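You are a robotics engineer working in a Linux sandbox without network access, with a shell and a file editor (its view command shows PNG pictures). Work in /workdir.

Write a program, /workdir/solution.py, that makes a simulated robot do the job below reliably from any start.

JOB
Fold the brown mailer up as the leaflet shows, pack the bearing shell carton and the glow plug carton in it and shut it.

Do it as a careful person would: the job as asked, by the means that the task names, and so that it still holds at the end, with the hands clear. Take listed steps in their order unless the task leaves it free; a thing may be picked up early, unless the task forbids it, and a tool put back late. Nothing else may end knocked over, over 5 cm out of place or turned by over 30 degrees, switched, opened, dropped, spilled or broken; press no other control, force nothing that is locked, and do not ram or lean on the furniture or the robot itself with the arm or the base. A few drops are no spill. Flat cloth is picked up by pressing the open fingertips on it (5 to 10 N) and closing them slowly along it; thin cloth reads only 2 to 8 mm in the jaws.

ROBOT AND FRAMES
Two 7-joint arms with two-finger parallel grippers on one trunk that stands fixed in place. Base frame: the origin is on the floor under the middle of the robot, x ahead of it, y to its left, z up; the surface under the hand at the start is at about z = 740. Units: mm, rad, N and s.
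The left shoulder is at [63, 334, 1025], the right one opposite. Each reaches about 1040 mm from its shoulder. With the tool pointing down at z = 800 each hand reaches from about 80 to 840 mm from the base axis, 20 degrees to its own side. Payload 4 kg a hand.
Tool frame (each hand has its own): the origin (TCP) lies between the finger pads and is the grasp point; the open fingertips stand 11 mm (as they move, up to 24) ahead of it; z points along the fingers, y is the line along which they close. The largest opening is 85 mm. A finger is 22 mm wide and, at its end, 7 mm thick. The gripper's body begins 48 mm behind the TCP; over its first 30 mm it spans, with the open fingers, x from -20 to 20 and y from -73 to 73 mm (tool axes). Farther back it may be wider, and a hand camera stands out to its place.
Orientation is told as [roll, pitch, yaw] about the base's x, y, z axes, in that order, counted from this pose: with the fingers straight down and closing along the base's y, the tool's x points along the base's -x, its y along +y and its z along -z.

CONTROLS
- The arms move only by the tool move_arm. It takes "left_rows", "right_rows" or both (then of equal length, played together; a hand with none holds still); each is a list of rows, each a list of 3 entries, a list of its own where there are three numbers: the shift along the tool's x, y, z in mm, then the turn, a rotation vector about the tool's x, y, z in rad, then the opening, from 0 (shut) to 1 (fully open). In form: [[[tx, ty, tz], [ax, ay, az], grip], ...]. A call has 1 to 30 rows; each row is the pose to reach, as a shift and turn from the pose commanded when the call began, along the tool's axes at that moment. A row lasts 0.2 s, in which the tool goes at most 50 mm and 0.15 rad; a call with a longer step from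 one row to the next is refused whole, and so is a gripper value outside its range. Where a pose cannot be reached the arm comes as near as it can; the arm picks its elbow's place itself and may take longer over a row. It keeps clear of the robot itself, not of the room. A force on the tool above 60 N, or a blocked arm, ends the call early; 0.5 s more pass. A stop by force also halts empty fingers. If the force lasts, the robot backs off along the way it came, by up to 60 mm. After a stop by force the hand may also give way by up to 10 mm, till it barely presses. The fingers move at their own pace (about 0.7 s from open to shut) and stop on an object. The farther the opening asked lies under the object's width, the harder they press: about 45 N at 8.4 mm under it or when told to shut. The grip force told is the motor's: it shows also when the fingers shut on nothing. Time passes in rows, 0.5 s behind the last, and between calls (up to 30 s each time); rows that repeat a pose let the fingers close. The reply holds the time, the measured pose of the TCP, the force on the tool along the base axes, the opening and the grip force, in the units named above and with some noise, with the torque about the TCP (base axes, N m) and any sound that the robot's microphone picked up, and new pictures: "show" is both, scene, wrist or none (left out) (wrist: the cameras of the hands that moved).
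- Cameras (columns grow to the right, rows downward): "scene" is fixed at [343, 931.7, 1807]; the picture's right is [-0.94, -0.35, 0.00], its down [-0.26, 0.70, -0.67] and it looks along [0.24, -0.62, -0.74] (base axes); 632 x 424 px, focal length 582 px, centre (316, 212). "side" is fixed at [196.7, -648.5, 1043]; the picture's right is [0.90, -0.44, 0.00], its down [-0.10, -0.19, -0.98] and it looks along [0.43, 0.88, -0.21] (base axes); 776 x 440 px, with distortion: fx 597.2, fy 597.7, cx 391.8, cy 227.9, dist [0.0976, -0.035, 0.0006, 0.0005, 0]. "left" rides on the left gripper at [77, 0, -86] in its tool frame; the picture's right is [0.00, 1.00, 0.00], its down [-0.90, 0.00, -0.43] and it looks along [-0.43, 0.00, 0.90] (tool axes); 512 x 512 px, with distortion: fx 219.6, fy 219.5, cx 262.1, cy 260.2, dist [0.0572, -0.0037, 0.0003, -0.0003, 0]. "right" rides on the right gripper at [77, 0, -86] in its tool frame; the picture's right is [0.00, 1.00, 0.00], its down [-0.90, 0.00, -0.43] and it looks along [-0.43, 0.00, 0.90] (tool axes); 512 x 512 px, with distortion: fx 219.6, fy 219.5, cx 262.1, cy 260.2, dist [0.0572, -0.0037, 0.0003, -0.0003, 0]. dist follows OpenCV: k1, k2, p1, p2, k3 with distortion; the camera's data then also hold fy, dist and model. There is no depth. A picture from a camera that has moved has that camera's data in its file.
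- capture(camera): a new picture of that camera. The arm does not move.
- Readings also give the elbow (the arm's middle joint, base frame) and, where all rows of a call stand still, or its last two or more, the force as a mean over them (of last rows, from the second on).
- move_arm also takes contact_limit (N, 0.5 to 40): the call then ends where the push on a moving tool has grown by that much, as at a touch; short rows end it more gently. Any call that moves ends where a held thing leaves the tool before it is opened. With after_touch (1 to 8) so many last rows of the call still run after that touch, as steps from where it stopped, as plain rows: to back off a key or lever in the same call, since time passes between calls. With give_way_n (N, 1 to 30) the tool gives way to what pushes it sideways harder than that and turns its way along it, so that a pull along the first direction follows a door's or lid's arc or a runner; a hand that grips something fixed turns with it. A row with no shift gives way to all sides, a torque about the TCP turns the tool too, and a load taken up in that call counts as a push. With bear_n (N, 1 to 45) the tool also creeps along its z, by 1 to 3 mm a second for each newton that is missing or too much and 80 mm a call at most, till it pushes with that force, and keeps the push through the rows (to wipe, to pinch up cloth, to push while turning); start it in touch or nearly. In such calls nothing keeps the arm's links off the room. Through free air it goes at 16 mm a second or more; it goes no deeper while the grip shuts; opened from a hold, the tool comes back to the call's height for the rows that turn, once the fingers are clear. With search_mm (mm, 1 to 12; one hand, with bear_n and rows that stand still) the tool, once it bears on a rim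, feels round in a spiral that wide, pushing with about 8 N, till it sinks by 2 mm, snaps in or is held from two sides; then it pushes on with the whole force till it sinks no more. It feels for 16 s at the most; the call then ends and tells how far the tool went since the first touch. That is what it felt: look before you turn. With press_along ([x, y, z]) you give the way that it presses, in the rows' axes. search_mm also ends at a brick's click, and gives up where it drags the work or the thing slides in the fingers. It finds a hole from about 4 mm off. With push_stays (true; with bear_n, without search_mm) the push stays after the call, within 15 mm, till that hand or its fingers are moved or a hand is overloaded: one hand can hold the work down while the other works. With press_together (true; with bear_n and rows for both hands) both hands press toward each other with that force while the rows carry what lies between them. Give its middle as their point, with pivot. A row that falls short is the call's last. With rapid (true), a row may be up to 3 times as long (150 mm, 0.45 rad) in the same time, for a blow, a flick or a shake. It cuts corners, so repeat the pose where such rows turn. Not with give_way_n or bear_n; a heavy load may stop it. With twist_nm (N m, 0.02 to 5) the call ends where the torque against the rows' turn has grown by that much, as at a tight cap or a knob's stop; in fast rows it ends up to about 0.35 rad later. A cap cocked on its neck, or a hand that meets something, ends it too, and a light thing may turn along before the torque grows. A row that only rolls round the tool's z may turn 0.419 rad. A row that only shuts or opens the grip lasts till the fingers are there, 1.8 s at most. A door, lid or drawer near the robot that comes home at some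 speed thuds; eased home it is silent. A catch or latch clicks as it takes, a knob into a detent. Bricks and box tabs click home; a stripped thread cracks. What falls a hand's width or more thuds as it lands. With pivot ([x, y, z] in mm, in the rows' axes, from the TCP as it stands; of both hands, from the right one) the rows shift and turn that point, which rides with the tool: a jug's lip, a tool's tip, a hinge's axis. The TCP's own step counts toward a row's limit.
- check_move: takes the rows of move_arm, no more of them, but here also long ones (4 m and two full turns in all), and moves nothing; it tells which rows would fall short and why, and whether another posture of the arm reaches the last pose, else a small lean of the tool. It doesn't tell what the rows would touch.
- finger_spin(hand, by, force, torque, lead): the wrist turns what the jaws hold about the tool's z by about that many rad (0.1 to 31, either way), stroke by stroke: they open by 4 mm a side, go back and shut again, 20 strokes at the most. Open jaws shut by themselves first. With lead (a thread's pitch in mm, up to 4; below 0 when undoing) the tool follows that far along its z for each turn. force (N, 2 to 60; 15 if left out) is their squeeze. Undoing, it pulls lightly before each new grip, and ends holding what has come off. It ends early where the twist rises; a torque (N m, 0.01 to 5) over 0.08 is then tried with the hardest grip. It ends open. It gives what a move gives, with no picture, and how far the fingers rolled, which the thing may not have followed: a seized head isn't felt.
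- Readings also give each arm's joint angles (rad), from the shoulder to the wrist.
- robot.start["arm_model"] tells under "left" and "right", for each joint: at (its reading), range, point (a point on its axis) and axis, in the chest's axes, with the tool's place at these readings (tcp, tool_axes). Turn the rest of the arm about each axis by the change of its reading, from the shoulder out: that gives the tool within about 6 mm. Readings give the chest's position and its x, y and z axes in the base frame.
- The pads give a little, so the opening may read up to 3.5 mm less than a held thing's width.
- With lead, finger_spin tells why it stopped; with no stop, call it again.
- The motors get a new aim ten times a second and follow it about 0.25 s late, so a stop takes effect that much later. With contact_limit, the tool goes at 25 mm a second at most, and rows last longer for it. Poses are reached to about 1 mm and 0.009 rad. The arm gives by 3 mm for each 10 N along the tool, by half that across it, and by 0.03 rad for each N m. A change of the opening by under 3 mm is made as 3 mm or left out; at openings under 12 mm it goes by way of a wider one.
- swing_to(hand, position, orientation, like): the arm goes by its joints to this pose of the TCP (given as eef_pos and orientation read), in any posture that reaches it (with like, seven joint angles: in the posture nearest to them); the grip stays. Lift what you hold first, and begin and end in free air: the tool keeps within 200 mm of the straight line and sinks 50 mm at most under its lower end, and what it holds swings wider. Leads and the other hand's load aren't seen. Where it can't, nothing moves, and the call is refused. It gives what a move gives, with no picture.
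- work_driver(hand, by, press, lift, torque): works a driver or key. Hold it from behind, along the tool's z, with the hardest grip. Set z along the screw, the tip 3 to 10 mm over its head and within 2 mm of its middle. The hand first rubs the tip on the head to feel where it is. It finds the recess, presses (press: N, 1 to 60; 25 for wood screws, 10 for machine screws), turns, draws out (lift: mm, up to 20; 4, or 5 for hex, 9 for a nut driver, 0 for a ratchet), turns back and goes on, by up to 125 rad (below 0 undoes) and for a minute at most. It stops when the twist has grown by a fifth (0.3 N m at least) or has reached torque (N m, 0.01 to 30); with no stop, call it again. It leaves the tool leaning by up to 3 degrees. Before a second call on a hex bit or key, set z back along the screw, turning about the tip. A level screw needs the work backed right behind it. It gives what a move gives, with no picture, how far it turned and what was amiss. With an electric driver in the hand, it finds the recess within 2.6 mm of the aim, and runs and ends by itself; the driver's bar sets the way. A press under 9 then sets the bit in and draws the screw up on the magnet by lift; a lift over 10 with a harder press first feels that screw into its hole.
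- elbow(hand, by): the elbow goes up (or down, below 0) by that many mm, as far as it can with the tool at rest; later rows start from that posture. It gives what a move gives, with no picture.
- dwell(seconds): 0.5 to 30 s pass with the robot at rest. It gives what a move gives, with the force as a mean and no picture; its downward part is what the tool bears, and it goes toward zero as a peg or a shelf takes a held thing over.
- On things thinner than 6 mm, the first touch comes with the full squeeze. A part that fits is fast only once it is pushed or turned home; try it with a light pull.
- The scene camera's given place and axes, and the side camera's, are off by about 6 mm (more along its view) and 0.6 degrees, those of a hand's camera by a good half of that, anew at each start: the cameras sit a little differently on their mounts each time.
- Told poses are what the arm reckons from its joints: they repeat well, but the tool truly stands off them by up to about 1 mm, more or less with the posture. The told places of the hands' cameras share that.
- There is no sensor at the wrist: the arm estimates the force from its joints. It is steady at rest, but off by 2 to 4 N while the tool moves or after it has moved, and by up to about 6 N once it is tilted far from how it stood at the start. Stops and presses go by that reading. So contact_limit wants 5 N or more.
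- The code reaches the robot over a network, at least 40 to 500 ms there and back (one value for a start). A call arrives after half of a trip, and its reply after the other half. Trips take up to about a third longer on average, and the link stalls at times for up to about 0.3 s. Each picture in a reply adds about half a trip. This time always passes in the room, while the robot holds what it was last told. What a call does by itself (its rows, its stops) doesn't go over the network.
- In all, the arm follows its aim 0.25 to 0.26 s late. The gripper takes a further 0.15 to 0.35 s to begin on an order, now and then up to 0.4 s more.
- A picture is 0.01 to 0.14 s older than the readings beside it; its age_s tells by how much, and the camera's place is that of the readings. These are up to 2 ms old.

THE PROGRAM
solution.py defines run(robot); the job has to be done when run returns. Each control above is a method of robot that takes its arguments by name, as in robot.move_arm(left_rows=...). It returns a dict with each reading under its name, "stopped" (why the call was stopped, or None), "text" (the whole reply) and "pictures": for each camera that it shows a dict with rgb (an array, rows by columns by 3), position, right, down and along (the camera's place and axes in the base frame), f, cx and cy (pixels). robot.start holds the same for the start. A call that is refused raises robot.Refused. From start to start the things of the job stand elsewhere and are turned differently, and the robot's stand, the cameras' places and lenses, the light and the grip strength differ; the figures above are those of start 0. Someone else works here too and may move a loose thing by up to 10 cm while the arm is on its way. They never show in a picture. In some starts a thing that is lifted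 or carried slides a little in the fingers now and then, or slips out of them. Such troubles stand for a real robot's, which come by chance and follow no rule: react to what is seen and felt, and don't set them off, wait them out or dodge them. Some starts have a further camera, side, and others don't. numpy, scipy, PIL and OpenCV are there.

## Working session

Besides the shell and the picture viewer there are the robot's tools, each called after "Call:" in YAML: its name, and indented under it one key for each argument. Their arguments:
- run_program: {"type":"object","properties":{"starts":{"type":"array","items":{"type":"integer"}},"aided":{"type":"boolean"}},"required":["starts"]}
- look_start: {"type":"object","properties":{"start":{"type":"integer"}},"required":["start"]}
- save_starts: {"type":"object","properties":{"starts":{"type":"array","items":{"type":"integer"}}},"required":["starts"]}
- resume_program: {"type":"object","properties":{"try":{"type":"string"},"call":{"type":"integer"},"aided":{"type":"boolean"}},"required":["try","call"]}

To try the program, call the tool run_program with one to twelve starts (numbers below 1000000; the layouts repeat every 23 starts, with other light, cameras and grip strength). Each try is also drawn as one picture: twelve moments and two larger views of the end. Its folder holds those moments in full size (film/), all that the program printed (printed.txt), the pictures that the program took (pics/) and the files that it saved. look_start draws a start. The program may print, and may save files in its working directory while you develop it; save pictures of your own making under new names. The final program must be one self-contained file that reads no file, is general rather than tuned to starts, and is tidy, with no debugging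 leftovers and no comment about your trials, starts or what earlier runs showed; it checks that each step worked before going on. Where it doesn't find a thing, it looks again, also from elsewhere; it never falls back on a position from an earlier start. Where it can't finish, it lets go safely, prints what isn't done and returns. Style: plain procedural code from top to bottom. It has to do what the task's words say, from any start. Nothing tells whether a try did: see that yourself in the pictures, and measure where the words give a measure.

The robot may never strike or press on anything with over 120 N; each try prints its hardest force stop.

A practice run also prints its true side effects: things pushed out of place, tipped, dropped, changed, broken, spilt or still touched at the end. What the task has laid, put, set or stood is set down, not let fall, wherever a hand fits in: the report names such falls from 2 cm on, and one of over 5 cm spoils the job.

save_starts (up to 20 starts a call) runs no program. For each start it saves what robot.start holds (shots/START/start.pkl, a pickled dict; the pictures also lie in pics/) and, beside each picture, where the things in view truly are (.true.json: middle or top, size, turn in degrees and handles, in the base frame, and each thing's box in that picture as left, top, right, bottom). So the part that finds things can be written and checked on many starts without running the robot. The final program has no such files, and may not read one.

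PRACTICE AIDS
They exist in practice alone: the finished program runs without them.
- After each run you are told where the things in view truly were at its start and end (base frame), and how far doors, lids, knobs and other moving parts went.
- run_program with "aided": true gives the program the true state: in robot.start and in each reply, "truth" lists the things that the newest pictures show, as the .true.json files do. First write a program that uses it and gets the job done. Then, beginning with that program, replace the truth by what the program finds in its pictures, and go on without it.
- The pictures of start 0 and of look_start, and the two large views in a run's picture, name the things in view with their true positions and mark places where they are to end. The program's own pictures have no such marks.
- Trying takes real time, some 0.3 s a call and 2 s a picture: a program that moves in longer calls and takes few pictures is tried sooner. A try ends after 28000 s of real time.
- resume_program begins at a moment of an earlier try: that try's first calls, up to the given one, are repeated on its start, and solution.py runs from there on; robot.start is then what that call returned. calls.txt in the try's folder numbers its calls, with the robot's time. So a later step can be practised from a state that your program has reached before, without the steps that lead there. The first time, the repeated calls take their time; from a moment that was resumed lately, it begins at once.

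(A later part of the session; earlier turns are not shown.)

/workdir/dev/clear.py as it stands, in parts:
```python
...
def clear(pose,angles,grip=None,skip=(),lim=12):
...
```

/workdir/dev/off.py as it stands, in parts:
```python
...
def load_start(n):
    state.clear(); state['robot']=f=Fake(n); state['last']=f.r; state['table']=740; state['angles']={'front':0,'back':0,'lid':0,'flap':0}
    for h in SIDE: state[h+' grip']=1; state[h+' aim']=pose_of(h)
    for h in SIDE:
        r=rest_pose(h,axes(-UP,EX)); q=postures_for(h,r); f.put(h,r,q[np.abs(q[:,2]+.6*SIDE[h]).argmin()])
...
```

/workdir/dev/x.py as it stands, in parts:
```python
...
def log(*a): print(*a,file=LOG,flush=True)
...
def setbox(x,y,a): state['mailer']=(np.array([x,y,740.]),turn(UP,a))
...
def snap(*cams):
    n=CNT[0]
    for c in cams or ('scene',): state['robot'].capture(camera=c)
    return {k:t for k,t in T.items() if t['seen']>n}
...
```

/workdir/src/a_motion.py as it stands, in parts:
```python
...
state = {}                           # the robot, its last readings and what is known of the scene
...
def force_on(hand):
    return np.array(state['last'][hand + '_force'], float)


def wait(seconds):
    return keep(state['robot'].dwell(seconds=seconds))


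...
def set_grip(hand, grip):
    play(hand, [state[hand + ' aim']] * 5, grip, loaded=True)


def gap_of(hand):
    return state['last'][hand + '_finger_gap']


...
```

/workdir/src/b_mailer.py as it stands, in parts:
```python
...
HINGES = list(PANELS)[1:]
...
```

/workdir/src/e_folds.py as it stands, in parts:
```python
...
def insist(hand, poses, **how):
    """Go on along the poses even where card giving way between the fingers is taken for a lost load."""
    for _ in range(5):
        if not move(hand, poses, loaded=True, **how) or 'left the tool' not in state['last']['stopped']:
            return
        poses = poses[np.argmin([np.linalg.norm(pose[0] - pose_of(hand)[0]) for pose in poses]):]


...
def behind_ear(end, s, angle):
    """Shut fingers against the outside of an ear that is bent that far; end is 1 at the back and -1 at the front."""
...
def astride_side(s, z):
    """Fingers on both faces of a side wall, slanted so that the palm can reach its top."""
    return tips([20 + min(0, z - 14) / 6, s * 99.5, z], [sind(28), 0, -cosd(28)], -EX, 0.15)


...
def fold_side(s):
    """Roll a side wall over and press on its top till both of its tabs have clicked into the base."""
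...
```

```bash
cd /workdir && cat > sd <<'E'
#!/bin/bash
# sd run: compact trace of each first side fold
python - "$@" <<'P'
import sys,re,glob
for d in sys.argv[1:]:
  for f in sorted(glob.glob(f'/workdir/runs/{d}/log.txt')):
    t=open(f).read()
    for s in ('-1','1'):
        m=re.search(r'BEGIN fold_side %s \d+\n(.*?)STEP fold_side[^\n]*'%s,t,re.S)
        if not m: continue
        h='r' if s=='-1' else 'l'; b=m[1]; i=b.find("_rows': 30"); out=[]
        for blk in b[i:].split('\n#')[2:9]:
            x=re.search(h+r' tip \[(.*?), (.*?), (.*?)\] F \[(.*?), (.*?), (.*?)\] gap (\S+)',blk)
            if x and 'dwell' not in blk and 'left the tool' not in blk: v=list(map(float,x.groups())); out.append(f"{abs(v[1]):.0f},{v[2]:.0f} F{v[4]*int(s):.0f},{v[5]:.0f} g{v[6]:.0f}"+'*'*('click' in blk))
        pre=t[:m.start()]; last=lambda k:(re.findall(r'STEP.* %s=(-?\d+)'%k,pre) or ['?'])[-1]; L='RL'[s=='1']
        fit=re.findall(r'FIT \d+ picture_from err (\[.*?\])',t[:m.start()+len(b[:i])+30])[-1]
        print(f.split('/')[-2][2:].replace('_start','/'),h,'ba',last('ba'),'be',last('be'+L),'fe',last('fe'+L),fit.replace(' ',''),'|',' | '.join(out),'presses',b.count("seconds': 2"),'OK' if 'click' in b else 'FAIL')
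P
E
chmod +x sd; ./sd '048_*'
```

```text
8/1 r ba 80 be 85 fe 84 [-1.5,3.1,-0.1] | 82,42 F-1,3 g52 | 97,33 F1,9 g20 | 99,35 F1,-1 g18 | 98,27 F-0,3 g14 | 99,14 F5,34 g14 | 101,13 F7,35 g10 presses 2 OK
8/1 l ba 88 be 75 fe 82 [0.9,-0.2,-0.4] | 82,42 F1,4 g50 | 96,32 F-4,5 g21 | 98,36 F-5,-1 g20 | 95,31 F-4,10 g16 | 96,14 F2,36 g14 | 97,13 F4,35 g11 presses 2 OK
8/14 r ba 77 be 76 fe 82 [1.8,1.1,-0.5] | 83,43 F-0,3 g50 | 97,35 F-2,9 g19 | 99,37 F-2,-3 g18 | 100,26 F-2,-1 g13 | 98,13 F4,32 g14 | 100,13 F5,30 g10 presses 3 OK
8/14 l ba 88 be 67 fe 83 [1.2,-2.9,0.1] | 83,42 F2,2 g50 | 100,28 F1,1 g13 | 100,26 F2,2 g13 | 100,8 F2,25 g13 | 99,8 F1,24 g3 | 98,9 F-1,5 g13 presses 6 FAIL
8/18 r ba 79 be 84 fe 84 [-1.5,0.2,0.1] | 82,41 F1,2 g50 | 95,33 F-5,7 g26 | 98,34 F-3,-2 g21 | 99,26 F-0,-2 g13 | 99,14 F4,27 g13 | 101,14 F6,30 g10 presses 3 OK
8/18 l ba 88 be 81 fe 86 [-1.7,-1.9,0.0] | 82,43 F-0,4 g50 | 97,32 F-2,7 g22 | 98,36 F-2,-2 g20 | 96,32 F-3,12 g17 | 96,14 F-0,28 g14 | 99,13 F4,30 g10 presses 2 OK
8/2 r ba 76 be 75 fe 82 [2.2,-0.1,-0.2] | 83,42 F0,6 g50 | 93,36 F-8,13 g29 | 97,37 F-5,0 g24 | 95,30 F-3,10 g16 | 98,14 F6,34 g14 | 99,13 F5,34 g10 presses 2 OK
8/2 l ba 88 be 75 fe 83 [2.2,-2.6,0.4] | 82,44 F1,4 g50 | 97,33 F-0,6 g21 | 99,37 F1,-1 g20 | 94,34 F1,14 g18 | 95,14 F3,32 g16 | 97,13 F6,33 g12 presses 2 OK
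8/4 r ba 79 be 69 fe 83 [2.1,1.4,-0.0] | 82,42 F-2,4 g50 | 95,35 F-7,9 g27 | 98,36 F-4,-1 g22 | 99,26 F-4,0 g14 | 99,13 F2,32 g14 | 101,13 F5,33 g10 presses 2 OK
8/4 l ba 88 be 72 fe 82 [1.8,-1.7,-0.2] | 82,42 F-3,2 g50 | 97,31 F-1,4 g21 | 98,37 F-0,-2 g20 | 94,33 F-2,14 g20 | 95,14 F-2,32 g17 | 96,13 F2,30 g14 presses 2 OK
8/5 r ba 77 be 69 fe 83 [2.0,2.8,-0.5] | 83,43 F-1,4 g51 | 93,35 F-9,10 g30 | 97,36 F-6,-0 g28 | 94,33 F-2,16 g18 | 97,14 F4,34 g14 | 99,13 F6,35 g10 presses 2 OK
8/5 l ba 88 be 71 fe 82 [2.3,-1.1,0.3] | 82,43 F2,4 g50 | 97,32 F-0,4 g22 | 98,36 F-1,-2 g21 | 94,34 F0,20 g19 | 94,14 F0,33 g17 | 94,13 F2,34 g16 presses 2 OK
8/6 r ba 79 be 76 fe 84 [2.8,1.5,0.1] | 82,43 F2,6 g51 | 95,34 F-4,8 g25 | 99,36 F-1,0 g20 | 99,27 F-0,4 g14 | 99,14 F6,35 g15 | 100,13 F7,34 g12 presses 6 FAIL
8/7 r ba 80 be 72 fe 82 [0.6,0.7,-0.7] | 82,43 F-1,0 g50 | 96,35 F-4,8 g21 | 98,37 F-2,-3 g19 | 98,27 F-3,-0 g13 | 98,13 F1,29 g14 | 100,13 F3,32 g10 presses 3 OK
8/7 l ba 88 be 78 fe 82 [1.0,-1.9,-0.1] | 82,41 F1,3 g50 | 97,32 F-1,8 g21 | 98,35 F-0,-3 g20 | 96,30 F-1,13 g17 | 96,13 F0,34 g14 | 98,12 F4,31 g10* presses 2 OK
```

```bash
cd /workdir
cat > /tmp/t.py <<'E'
exec(open('/workdir/dev/off.py').read())
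load_start(0); setbox(430,0,0); A={**dict.fromkeys(HINGES,0.),'front':88,'back':77}; skip=('table','outer','inner','top','base')
for a in (60,80,100,120,146): print('front',a,clear(behind_ear(-1,1,a),{**A,('front ear',1):a,('back ear',1):85},skip=skip+('front ear',),lim=8))
for a in (60,80,100,125,152): print('back',a,clear(behind_ear(1,1,a),{**A,('back ear',1):a,('front ear',1):83},skip=skip+('back ear',),lim=8))
E
python /tmp/t.py
cat > dev/e5.py <<'E'
def ang(tag):
    snap('scene'); snap('left'); snap('right')
    print(tag,' '.join(f"{k}={T[n]['now']:.0f}"+'?'*(T[n]['seen']<CNT[0]-2) for k,n in (('ba','back wall'),('fr','front wall'),('o','right outer wall'),('t','right wall top'),('i','right inner wall'),('be','right back ear'),('fe','right front ear'))),'F',force_on('right')[2].round(),'g',gap_of('right'),'c',state['clicks'])
def trial(robot):
    s=-1; hand='right'; state['clicks']=0; state['right grip']=.15
    ang('start')
    for k in range(2):
        insist(hand,[astride_side(s,-3)],step=2.5); wait(.5); ang('press')
        set_grip(hand,0); wait(1); ang('pinch'); set_grip(hand,.15); wait(2); ang('loose')
        insist(hand,[astride_side(s,20)],step=5); wait(.5); ang('up')
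E
./rs 048_start6 243 dev/e5.py
```

```text
front 60 
front 80 
front 100 
front 120 
front 146 
back 60 
back 80 
back 100 pad-1/front ear+1=7
back 125 knuckle-1/front ear+1=0 pad-1/front ear+1=4
back 152 knuckle-1/front ear+1=0
ok
```

Call:
resume_program:
  try: "048_start6"
  call: 256
  aided: true

```text
start 6: the program ran to its end; ended at 638 s after 44 calls; force stops 0; side effects: spares front is still touched; spares right side is still touched; spares right inner is still touched; picture: runs/049_start6/film.png
truly, at the start (base frame, mm): brown mailer middle [501.0, 14.0, 741.0], turned -104.0 degrees; bearing shell carton middle [423.0, -357.0, 750.0], turned 4.0 degrees; brown mailer inside top [505.0, 13.0, 743.0], turned -104.0 degrees; glow plug carton middle [567.0, 432.0, 751.0], turned -157.0 degrees; brown mailer left inner wall middle [554.0, 219.0, 741.0], turned to 0.0 degrees (shut 90.0, open 0.0); brown mailer left wall top middle [545.0, 184.0, 741.0], turned to 0.0 degrees (shut 90.0, open 0.0); brown mailer left front ear middle [440.0, 163.0, 741.0], turned to -0.0 degrees (shut 90.0, open 0.0); brown mailer left outer wall middle [536.0, 147.0, 741.0], turned to 0.0 degrees (shut 90.0, open 0.0); brown mailer right wall top middle [458.0, -155.0, 741.0], turned to 0.0 degrees (shut 90.0, open 0.0); brown mailer right outer wall middle [467.0, -119.0, 741.0], turned to 0.0 degrees (shut 90.0, open 0.0); brown mailer right inner wall middle [448.0, -191.0, 741.0], turned to 0.0 degrees (shut 90.0, open 0.0); brown mailer right front ear middle [376.0, -86.0, 741.0], turned to -0.0 degrees (shut 90.0, open 0.0); brown mailer right back ear middle [563.0, -135.0, 741.0], turned to 0.0 degrees (shut 90.0, open 0.0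); brown mailer left back ear middle [627.0, 115.0, 741.0], turned to 0.0 degrees (shut 90.0, open 0.0); brown mailer front wall middle [407.0, 39.0, 741.0], turned to 0.0 degrees (shut 90.0, open 0.0); brown mailer back wall middle [596.0, -10.0, 741.0], turned to -0.0 degrees (shut 90.0, open 0.0)
truly, at the end (base frame, mm): brown mailer middle [462.0, 78.0, 744.0], turned -90.0 degrees; bearing shell carton middle [459.0, -459.0, 750.0], turned 4.0 degrees; brown mailer inside top [466.0, 78.0, 745.0], turned -90.0 degrees; glow plug carton middle [458.0, 492.0, 751.0], turned -157.0 degrees; brown mailer right inner wall middle [461.0, -17.0, 781.0], turned to 111.2 degrees (shut 90.0, open 0.0); brown mailer right outer wall middle [461.0, -26.0, 777.0], turned to 89.9 degrees (shut 90.0, open 0.0); brown mailer right back ear middle [500.0, -23.0, 780.0], turned to 89.6 degrees (shut 90.0, open 0.0); brown mailer right wall top middle [461.0, -23.0, 813.0], turned to 64.7 degrees (shut 90.0, open 0.0); brown mailer right front ear middle [425.0, -22.0, 776.0], turned to 89.6 degrees (shut 90.0, open 0.0); brown mailer front wall middle [397.0, 78.0, 776.0], turned to 88.5 degrees (shut 90.0, open 0.0); brown mailer left front ear middle [425.0, 181.0, 777.0], turned to 82.4 degrees (shut 90.0, open 0.0); brown mailer back wall middle [529.0, 77.0, 778.0], turned to 83.2 degrees (shut 90.0, open 0.0); brown mailer right lid wing middle [539.0, -40.0, 875.0], turned to 1.2 degrees (shut 90.0, open 0.0); brown mailer left back ear middle [501.0, 183.0, 780.0], turned to 78.3 degrees (shut 90.0, open 0.0); brown mailer left outer wall middle [462.0, 215.0, 744.0], turned to 0.5 degrees (shut 90.0, open 0.0); brown mailer lid middle [539.0, 77.0, 874.0], turned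 to 0.2 degrees (shut 90.0, open 0.0)
truly, parts that move: brown mailer left inner wall turns from 90 (shut) to 0 (open) degrees: 0 at the start, 0 to 1.5 on the way, 1.5 at the end; brown mailer left wall top turns from 90 (shut) to 0 (open) degrees: 0 at the start, 0 to 1.8 on the way, 1.2 at the end; brown mailer left front ear turns from 90 (shut) to 0 (open) degrees: -0 at the start, -27.7 to 142.3 on the way, 82.4 at the end; brown mailer left outer wall turns from 90 (shut) to 0 (open) degrees: 0 at the start, 0 to 6.4 on the way, 0.5 at the end; brown mailer right wall top turns from 90 (shut) to 0 (open) degrees: 0 at the start, 0 to 70.2 on the way, 64.7 at the end; brown mailer right outer wall turns from 90 (shut) to 0 (open) degrees: 0 at the start, -0.3 to 90.4 on the way, 89.9 at the end; brown mailer right inner wall turns from 90 (shut) to 0 (open) degrees: 0 at the start, 0 to 120.4 on the way, 111.2 at the end; brown mailer right front ear turns from 90 (shut) to 0 (open) degrees: -0 at the start, -27.7 to 142.3 on the way, 89.6 at the end
start ba=82 fr=87 o=90 t=54 i=120 be=90 fe=90 F 4.0 g 13.4 c 0
press ba=83 fr=88 o=90 t=70 i=105 be=90 fe=90 F 34.0 g 14.4 c 0
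pinch ba=83 fr=88 o=90 t=69 i=109 be=90 fe=90 F 33.0 g 10.9 c 0
loose ba=83 fr=88 o=90 t=67 i=111 be=90 fe=90 F 2.0 g 12.8 c 0
up ba=83 fr=88 o=90 t=64 i=112 be=90 fe=90 F 1.0 g 13.1 c 0
press ba=83 fr=88 o=90 t=70 i=106 be=90 fe=90 F 34.0 g 13.4 c 0
pinch ba=83 fr=88 o=90 t=69 i=110 be=90 fe=90 F 34.0 g 10.9 c 0
loose ba=83 fr=88 o=90 t=68 i=109 be=90 fe=90 F 3.0 g 12.8 c 0
up ba=83 fr=88 o=90 t=65 i=111 be=90 fe=90 F 2.0 g 13.1 c 0
```

```bash
cd /workdir; wc -l src/*.py; ls dev; ls runs | tail -20
```

```text
  241 src/a_motion.py
   88 src/b_mailer.py
  340 src/c_vision.py
  126 src/d_looks.py
  449 src/e_folds.py
  127 src/f_pack.py
   62 src/g_main.py
 1433 total
aided.py
cam.py
clear.py
col.py
e1.py
e2.py
e3.py
e4.py
e5.py
fitik.py
lay.py
mont.py
o1.py
o10.py
o11.py
o2.py
o3.py
o4.py
o5.py
o6.py
o7.py
o8.py
o9.py
off.py
old
outl.py
outl2.py
pics.py
show.py
top.py
v1.py
v10.py
v11.py
v12.py
v2.py
v3.py
v4.py
v5.py
v6.py
v7.py
v8.py
v9.py
vis.py
watch.py
x.py
043_start1
043_start12
043_start13
043_start18
043_start20
043_start3
043_start6
044_start18
045_start18
046_start18
047_start18
048_start1
048_start14
048_start18
048_start2
048_start4
048_start5
048_start6
048_start7
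049_start6
```

```bash
cd /workdir; cat src/a_motion.py src/b_mailer.py
```

```text
import math

import cv2
import numpy as np
from scipy.optimize import least_squares
from scipy.spatial.transform import Rotation

UP = np.array([0.0, 0.0, 1.0])
EX, EY = np.array([1.0, 0.0, 0.0]), np.array([0.0, 1.0, 0.0])
TOOL_DOWN = np.diag([-1.0, 1.0, -1.0])
WRIST = 309.0                        # wrist centre behind the TCP
SIDE = {'left': 1, 'right': -1}
HAND = {1: 'left', -1: 'right'}

state = {}                           # the robot, its last readings and what is known of the scene


class Trouble(Exception):
    """A step could not be done."""


# ---------------------------------------------------------------- geometry

def unit(v):
    v = np.asarray(v, float)
    return v / np.linalg.norm(v)


def turn(axis, degrees):
    return cv2.Rodrigues(unit(axis) * math.radians(degrees))[0]


def sind(degrees):
    return math.sin(math.radians(degrees))


def cosd(degrees):
    return math.cos(math.radians(degrees))


def axes(fingers, camera):
    """Tool axes with the fingers along one direction and the camera side toward another."""
    z = unit(fingers)
    y = unit(np.cross(z, camera))
    return np.column_stack([np.cross(y, z), y, z])


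def reach_of_tips(grip):
    """How far the fingertips stand ahead of the TCP at this opening."""
    return math.sqrt(57.5 ** 2 - (42.5 * grip - 5.5) ** 2) - 33.0


def between(start, keys, step=45.0, swing=0.14):
    """Evenly spaced poses from start through the key poses; the grip goes along where both ends name one."""
    poses = []
    for end in keys:
        spin = Rotation.from_matrix(start[1].T @ end[1]).as_rotvec()
        n = max(1, math.ceil(max(np.linalg.norm(end[0] - start[0]) / step, np.linalg.norm(spin) / swing)))
        for k in range(1, n + 1):
            poses.append((start[0] + (end[0] - start[0]) * k / n,
                          start[1] @ Rotation.from_rotvec(spin * k / n).as_matrix(),
                          *[a + (b - a) * k / n for a, b in zip(start[2:] or end[2:], end[2:])]))
        start = end
    return poses


def shifted(pose, by):
    return (pose[0] + np.asarray(by, float), *pose[1:])


def drawn_back(pose, by):
    return shifted(pose, -by * pose[1][:, 2])


# ---------------------------------------------------------------- arm postures

def chain(hand, q):
    """Tool place, tool axes, joint points and joint axes for a batch of joint angles."""
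    model = state['robot'].start['arm_model'][hand]
    R = np.tile(np.eye(3), (len(q), 1, 1))
    t = np.tile(np.array(state['robot'].start['chest position'], float), (len(q), 1))
    points, hinges = [], []
    for j in range(7):
        axis, point = unit(model['axis'][j]), np.array(model['point'][j])
        points.append(R @ point + t)
        hinges.append(R @ axis)
        R = R @ Rotation.from_rotvec(np.outer(q[:, j] - model['at'][j], axis)).as_matrix()
        t = points[-1] - R @ point
    return (R @ np.array(model['tcp']) + t, R @ np.array(model['tool_axes']).T,
            np.stack(points, 1), np.stack(hinges, 1))


def follow(hand, q, pose, rounds, free=np.ones(7)):
    """Least-motion joint steps toward a pose, as the arm takes them."""
    for _ in range(rounds):
        tcp, R, points, hinges = chain(hand, q)
        error = np.hstack([(pose[0] - tcp) / 400, Rotation.from_matrix(pose[1] @ R.transpose(0, 2, 1)).as_rotvec()])
        Jt = np.concatenate([np.cross(hinges, tcp[:, None] - points) / 400, hinges], 2) * free[:, None]
        step = (Jt @ np.linalg.solve(Jt.transpose(0, 2, 1) @ Jt + 1e-4 * np.eye(6), error[..., None]))[..., 0]
        q = q + step * np.minimum(1, 0.35 / (np.abs(step).max(1, keepdims=True) + 1e-9))
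    return q, np.linalg.norm(error, axis=1) * 400, points


def along_links(points):
    """Points along upper arm, forearm and wrist."""
    k = np.linspace(0, 1, 6)[:, None]
    return np.concatenate([points[:, None, a] * (1 - k) + points[:, None, b] * k
                           for a, b in ((1, 3), (3, 5), (5, 6))], 1)


def postures_for(hand, pose):
    """Joint angles that reach the pose, with various elbows and both ways of the wrist."""
    seeds = np.array([[0.4 * elbow, 0.5, elbow, 1.4, roll, bend, spin]
                      for elbow in np.linspace(-2.4, 1.2, 19)
                      for roll, bend in ((0, 1.2), (3, -1.2), (1.5, 1), (-1.5, 1), (1.5, -1), (-1.5, -1))
                      for spin in (0, 3)])
    q, error, _ = follow(hand, seeds, pose, 40, np.array([1.0, 1, 0, 1, 1, 1, 1]))
    q = (q + math.pi) % (2 * math.pi) - math.pi
    q = q[(error < 1) & (q[:, 1] > 0)]
    return q[np.unique(q.round(1), axis=0, return_index=True)[1]]


def rest_pose(hand, R):
    """Where a hand waits and changes its posture: high up on its own side."""
    return np.array([400.0, 300.0 * SIDE[hand], 1430.0]) + WRIST * R[:, 2], R


def rank_postures(hand, keys, other_angles=None):
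    """Postures at rest, by the leeway (about rad) that they keep along the key poses: leeway, posture, last posture."""
    low, high = np.array(state['robot'].start['arm_model'][hand]['range']).T
    other = HAND[-SIDE[hand]]
    other_angles = state['last'][other + '_joint angles'] if other_angles is None else other_angles
    other_links = along_links(chain(other, np.array([other_angles]))[2])[0]
    rest = rest_pose(hand, keys[0][1])
    q = at_rest = postures_for(hand, rest)
    leeway, inward, poses = np.full(len(q), 0.5), np.zeros(len(q)), between(rest, keys, 30, 0.1)
    for pose in poses:
        q, error, points = follow(hand, q, pose, 3)
        links = along_links(points)
        apart = np.linalg.norm(links[:, :, None] - other_links, axis=3).min((1, 2))
        leeway = np.min([leeway, np.minimum(q - low, high - q).min(1), 0.6 - error / 3,
                         0.05 + 0.6 * np.abs(q[:, 5]), (apart - 110) / 200, (points[:, 3, 2] - 980) / 200,
                         (np.hypot(links[..., 0] + 20, links[..., 1]).min(1) - 100) / 200], 0)
        inward += -SIDE[hand] * points[:, 3, 1] / len(poses)
    swing = np.abs(at_rest - state['last'][hand + '_joint angles']).max(1)
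    return [(leeway[k], at_rest[k], q[k]) for k in np.argsort(inward / 3000 + swing / 80 - np.minimum(leeway, 0.25))]


# ---------------------------------------------------------------- moving

def keep(reply):
    state['last'] = reply
    state['clicks'] = state.get('clicks', 0) + sum(line.count('click') for line in reply['text'].split('\n')
                                                   if line.startswith('heard'))
    return reply


def pose_of(hand):
    last = state['last']
    return (np.array(last[hand + '_eef_pos'], float),
            Rotation.from_euler('xyz', last[hand + '_orientation']).as_matrix() @ TOOL_DOWN)


def force_on(hand):
    return np.array(state['last'][hand + '_force'], float)


def wait(seconds):
    return keep(state['robot'].dwell(seconds=seconds))


def play_hands(paths, loaded=False, **how):
    """Run equally long lists of poses as rows. Returns whether an arm was stopped.

    Rows count from the pose last commanded. In free air that is taken to be the measured one; an arm that
    is loaded stands off it, so there the last aim is used."""
    for first in range(0, len(next(iter(paths.values()))), 30):
        rows = {}
        for hand, poses in paths.items():
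            p, R = state[hand + ' aim'] if loaded or first else pose_of(hand)
            rows[hand + '_rows'] = []
            for pose in poses[first:first + 30]:
                state[hand + ' aim'] = pose[:2]
                if len(pose) > 2:
                    state[hand + ' grip'] = float(pose[2])
                rows[hand + '_rows'].append([(R.T @ (pose[0] - p)).tolist(),
                                             Rotation.from_matrix(R.T @ pose[1]).as_rotvec().tolist(),
                                             state[hand + ' grip']])
        if keep(state['robot'].move_arm(**rows, **how))['stopped']:
            for hand in paths:
                state[hand + ' aim'] = pose_of(hand)
            return True
    return False


def play(hand, poses, grip=None, **how):
    return play_hands({hand: poses if grip is None else [(*pose[:2], grip) for pose in poses]}, **how)


def move(hand, keys, grip=None, step=40.0, swing=0.11, **how):
    start = state[hand + ' aim'] if how.get('loaded') else pose_of(hand)
    return play(hand, between(start, keys, step, swing), grip, **how)


def move_freely(hand, keys, grip=None, **how):
    """A move on which nothing should be met."""
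    if move(hand, keys, grip, **how):
        raise Trouble('the %s hand was stopped on its way' % hand)


def set_grip(hand, grip):
    play(hand, [state[hand + ' aim']] * 5, grip, loaded=True)


def gap_of(hand):
    return state['last'][hand + '_finger_gap']


def swing_to(hand, pose, posture):
    try:
        return keep(state['robot'].swing_to(hand=hand, position=pose[0].tolist(), like=posture.tolist(),
                                            orientation=Rotation.from_matrix(pose[1] @ TOOL_DOWN).as_euler('xyz').tolist()))
    except state['robot'].Refused:
        return None


def take_posture(hand, keys):
    """At rest, take the posture that suits these key poses best, if need be by way of another; go to the first pose."""
    rest, ranking = rest_pose(hand, keys[0][1]), rank_postures(hand, keys)
    if not swing_to(hand, rest, ranking[0][1]):
        if not any(swing_to(hand, rest, posture) for _, posture, _ in ranking[1:]):
            raise Trouble('the %s arm finds no way into a new posture' % hand)
        swing_to(hand, rest, ranking[0][1])
    move_freely(hand, keys[:1])


def go_to_rest(hand, *ways):
    """Leave by these shifts, one after the other, and go to the rest pose."""
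    for way in ways:
        move(hand, [shifted(pose_of(hand), way)], step=25)
    move(hand, [rest_pose(hand, pose_of(hand)[1])])


# ---------------------------------------------------------------- the mailer
# Its own frame: X toward the lid, Y to the left, z up from the table. Outlines are those of the flat blank.

def both_halves(half):
    return [(x, -y) for x, y in half[::-1]] + half


def panel_table():
    """name: (parent, a point on its crease, the crease's axis, outline); parents come first."""
    panels = {'base': (None, (0, 0), EX, both_halves([(64, 103), (-64, 103)])),
              'front': ('base', (-64, 0), EY, both_halves([(-64, 99.5), (-131.5, 99.5), (-131.5, 10), (-124, 7), (-121, 1)])),
              'back': ('base', (64, 0), -EY, both_halves([(132, 99.5), (64, 99.5)])),
              'lid': ('back', (132, 0), -EY, both_halves([(255, 91.5), (132, 91.5)])),
              'flap': ('lid', (255, 0), -EY, both_halves([(314.5, 62), (312.5, 73), (304.5, 84), (291, 87), (255, 87)]))}
    for s in (1, -1):
        ear = [(67, 99.5), (128, 99.5), (126, 134), (113.5, 158), (71, 158), (67, 154)]
        for name, parent, y, outline in (
                ('front ear', 'front', 99.5, [(-x, y) for x, y in ear]),
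                ('back ear', 'back', 99.5, ear),
                ('outer', 'base', 103, [(-64, 103), (64, 103), (64, 171), (-64, 171)]),
                ('top', ('outer', s), 171, [(-60, 171), (60, 171), (60, 178), (-60, 178)]),
                ('inner', ('top', s), 178, [(-60, 178), (60, 178), (57, 243), (-57, 243)]),
                ('wing', 'lid', 91.5, [(135, 91.5), (247, 91.5), (228, 149), (187.5, 149), (167, 138), (151, 125),
                                       (141, 113), (136, 100)])):
            panels[name, s] = (parent, (0, s * y), s * EX, [(x, s * y) for x, y in outline])
    return panels


PANELS = panel_table()
HINGES = list(PANELS)[1:]
CORNERS = np.array([[*corner, 1.5] for panel in PANELS.values() for corner in panel[3]])
CORNER_PANEL = np.array([number for number, panel in enumerate(PANELS.values()) for _ in panel[3]])
PANEL_MIDDLE = np.array([CORNERS[CORNER_PANEL == number].mean(0) for number in range(len(PANELS))])
EAR = {1: 'back ear', -1: 'front ear'}
MAP_ORIGIN = (150, 260)
TABLE_COLOUR = (-0.10, 0.14)         # log of red to green and of green to blue


def fold(angles):
    """For each panel the rotation and shift that take the flat blank to the folded one."""
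    placed = {None: (np.eye(3), np.zeros(3))}
    for name, (parent, point, axis, _) in PANELS.items():
        R, t = placed[parent]
        bent, point = turn(axis, angles.get(name, 0.0)), np.array([*point, 1.5])
        placed[name] = (R @ bent, R @ (point - bent @ point) + t)
    return placed


def to_base(point):
    return state['mailer'][0] + state['mailer'][1] @ np.asarray(point, float)


def along(direction):
    return state['mailer'][1] @ np.asarray(direction, float)


def to_mailer(point):
    return state['mailer'][1].T @ (point - state['mailer'][0])


def slope(degrees):
    """The direction that rises so steeply toward the lid's side."""
    return np.array([cosd(degrees), 0, sind(degrees)])


def tips(point, fingers, camera, grip=0.0, at=(0, 0)):
    """The pose that puts a spot of the fingertips' plane on a point given in the mailer's frame."""
    R = state['mailer'][1] @ axes(fingers, camera)
    return to_base(point) - R @ [at[0], at[1], reach_of_tips(grip)], R, grip


def finger(point, fingers, camera, toward, gap, skin=0.0):
    """The same for the inner edge of one fingertip, the one toward a direction; skin is counted outward from it."""
    sign = np.sign(axes(fingers, camera)[:, 1] @ toward)
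    return tips(point, fingers, camera, gap / 85, (0, sign * (gap / 2 + skin)))


def tipped(pose, s, degrees, Y=160):
    """The pose once the mailer is tipped up on side s, about a line that far out on the other side."""
    Q, foot = turn(along(EX), s * degrees), to_base([0, -s * Y, 0])
    return (foot + Q @ (pose[0] - foot), Q @ pose[1], *pose[2:])


# Size, colour and place in the mailer (along Y) of what is packed.
CARTONS = {'bearing shell carton': dict(size=(105, 52, 20), colour='blue', Y=-28),
           'glow plug carton': dict(size=(100, 24, 22), colour='yellow', Y=45)}
```

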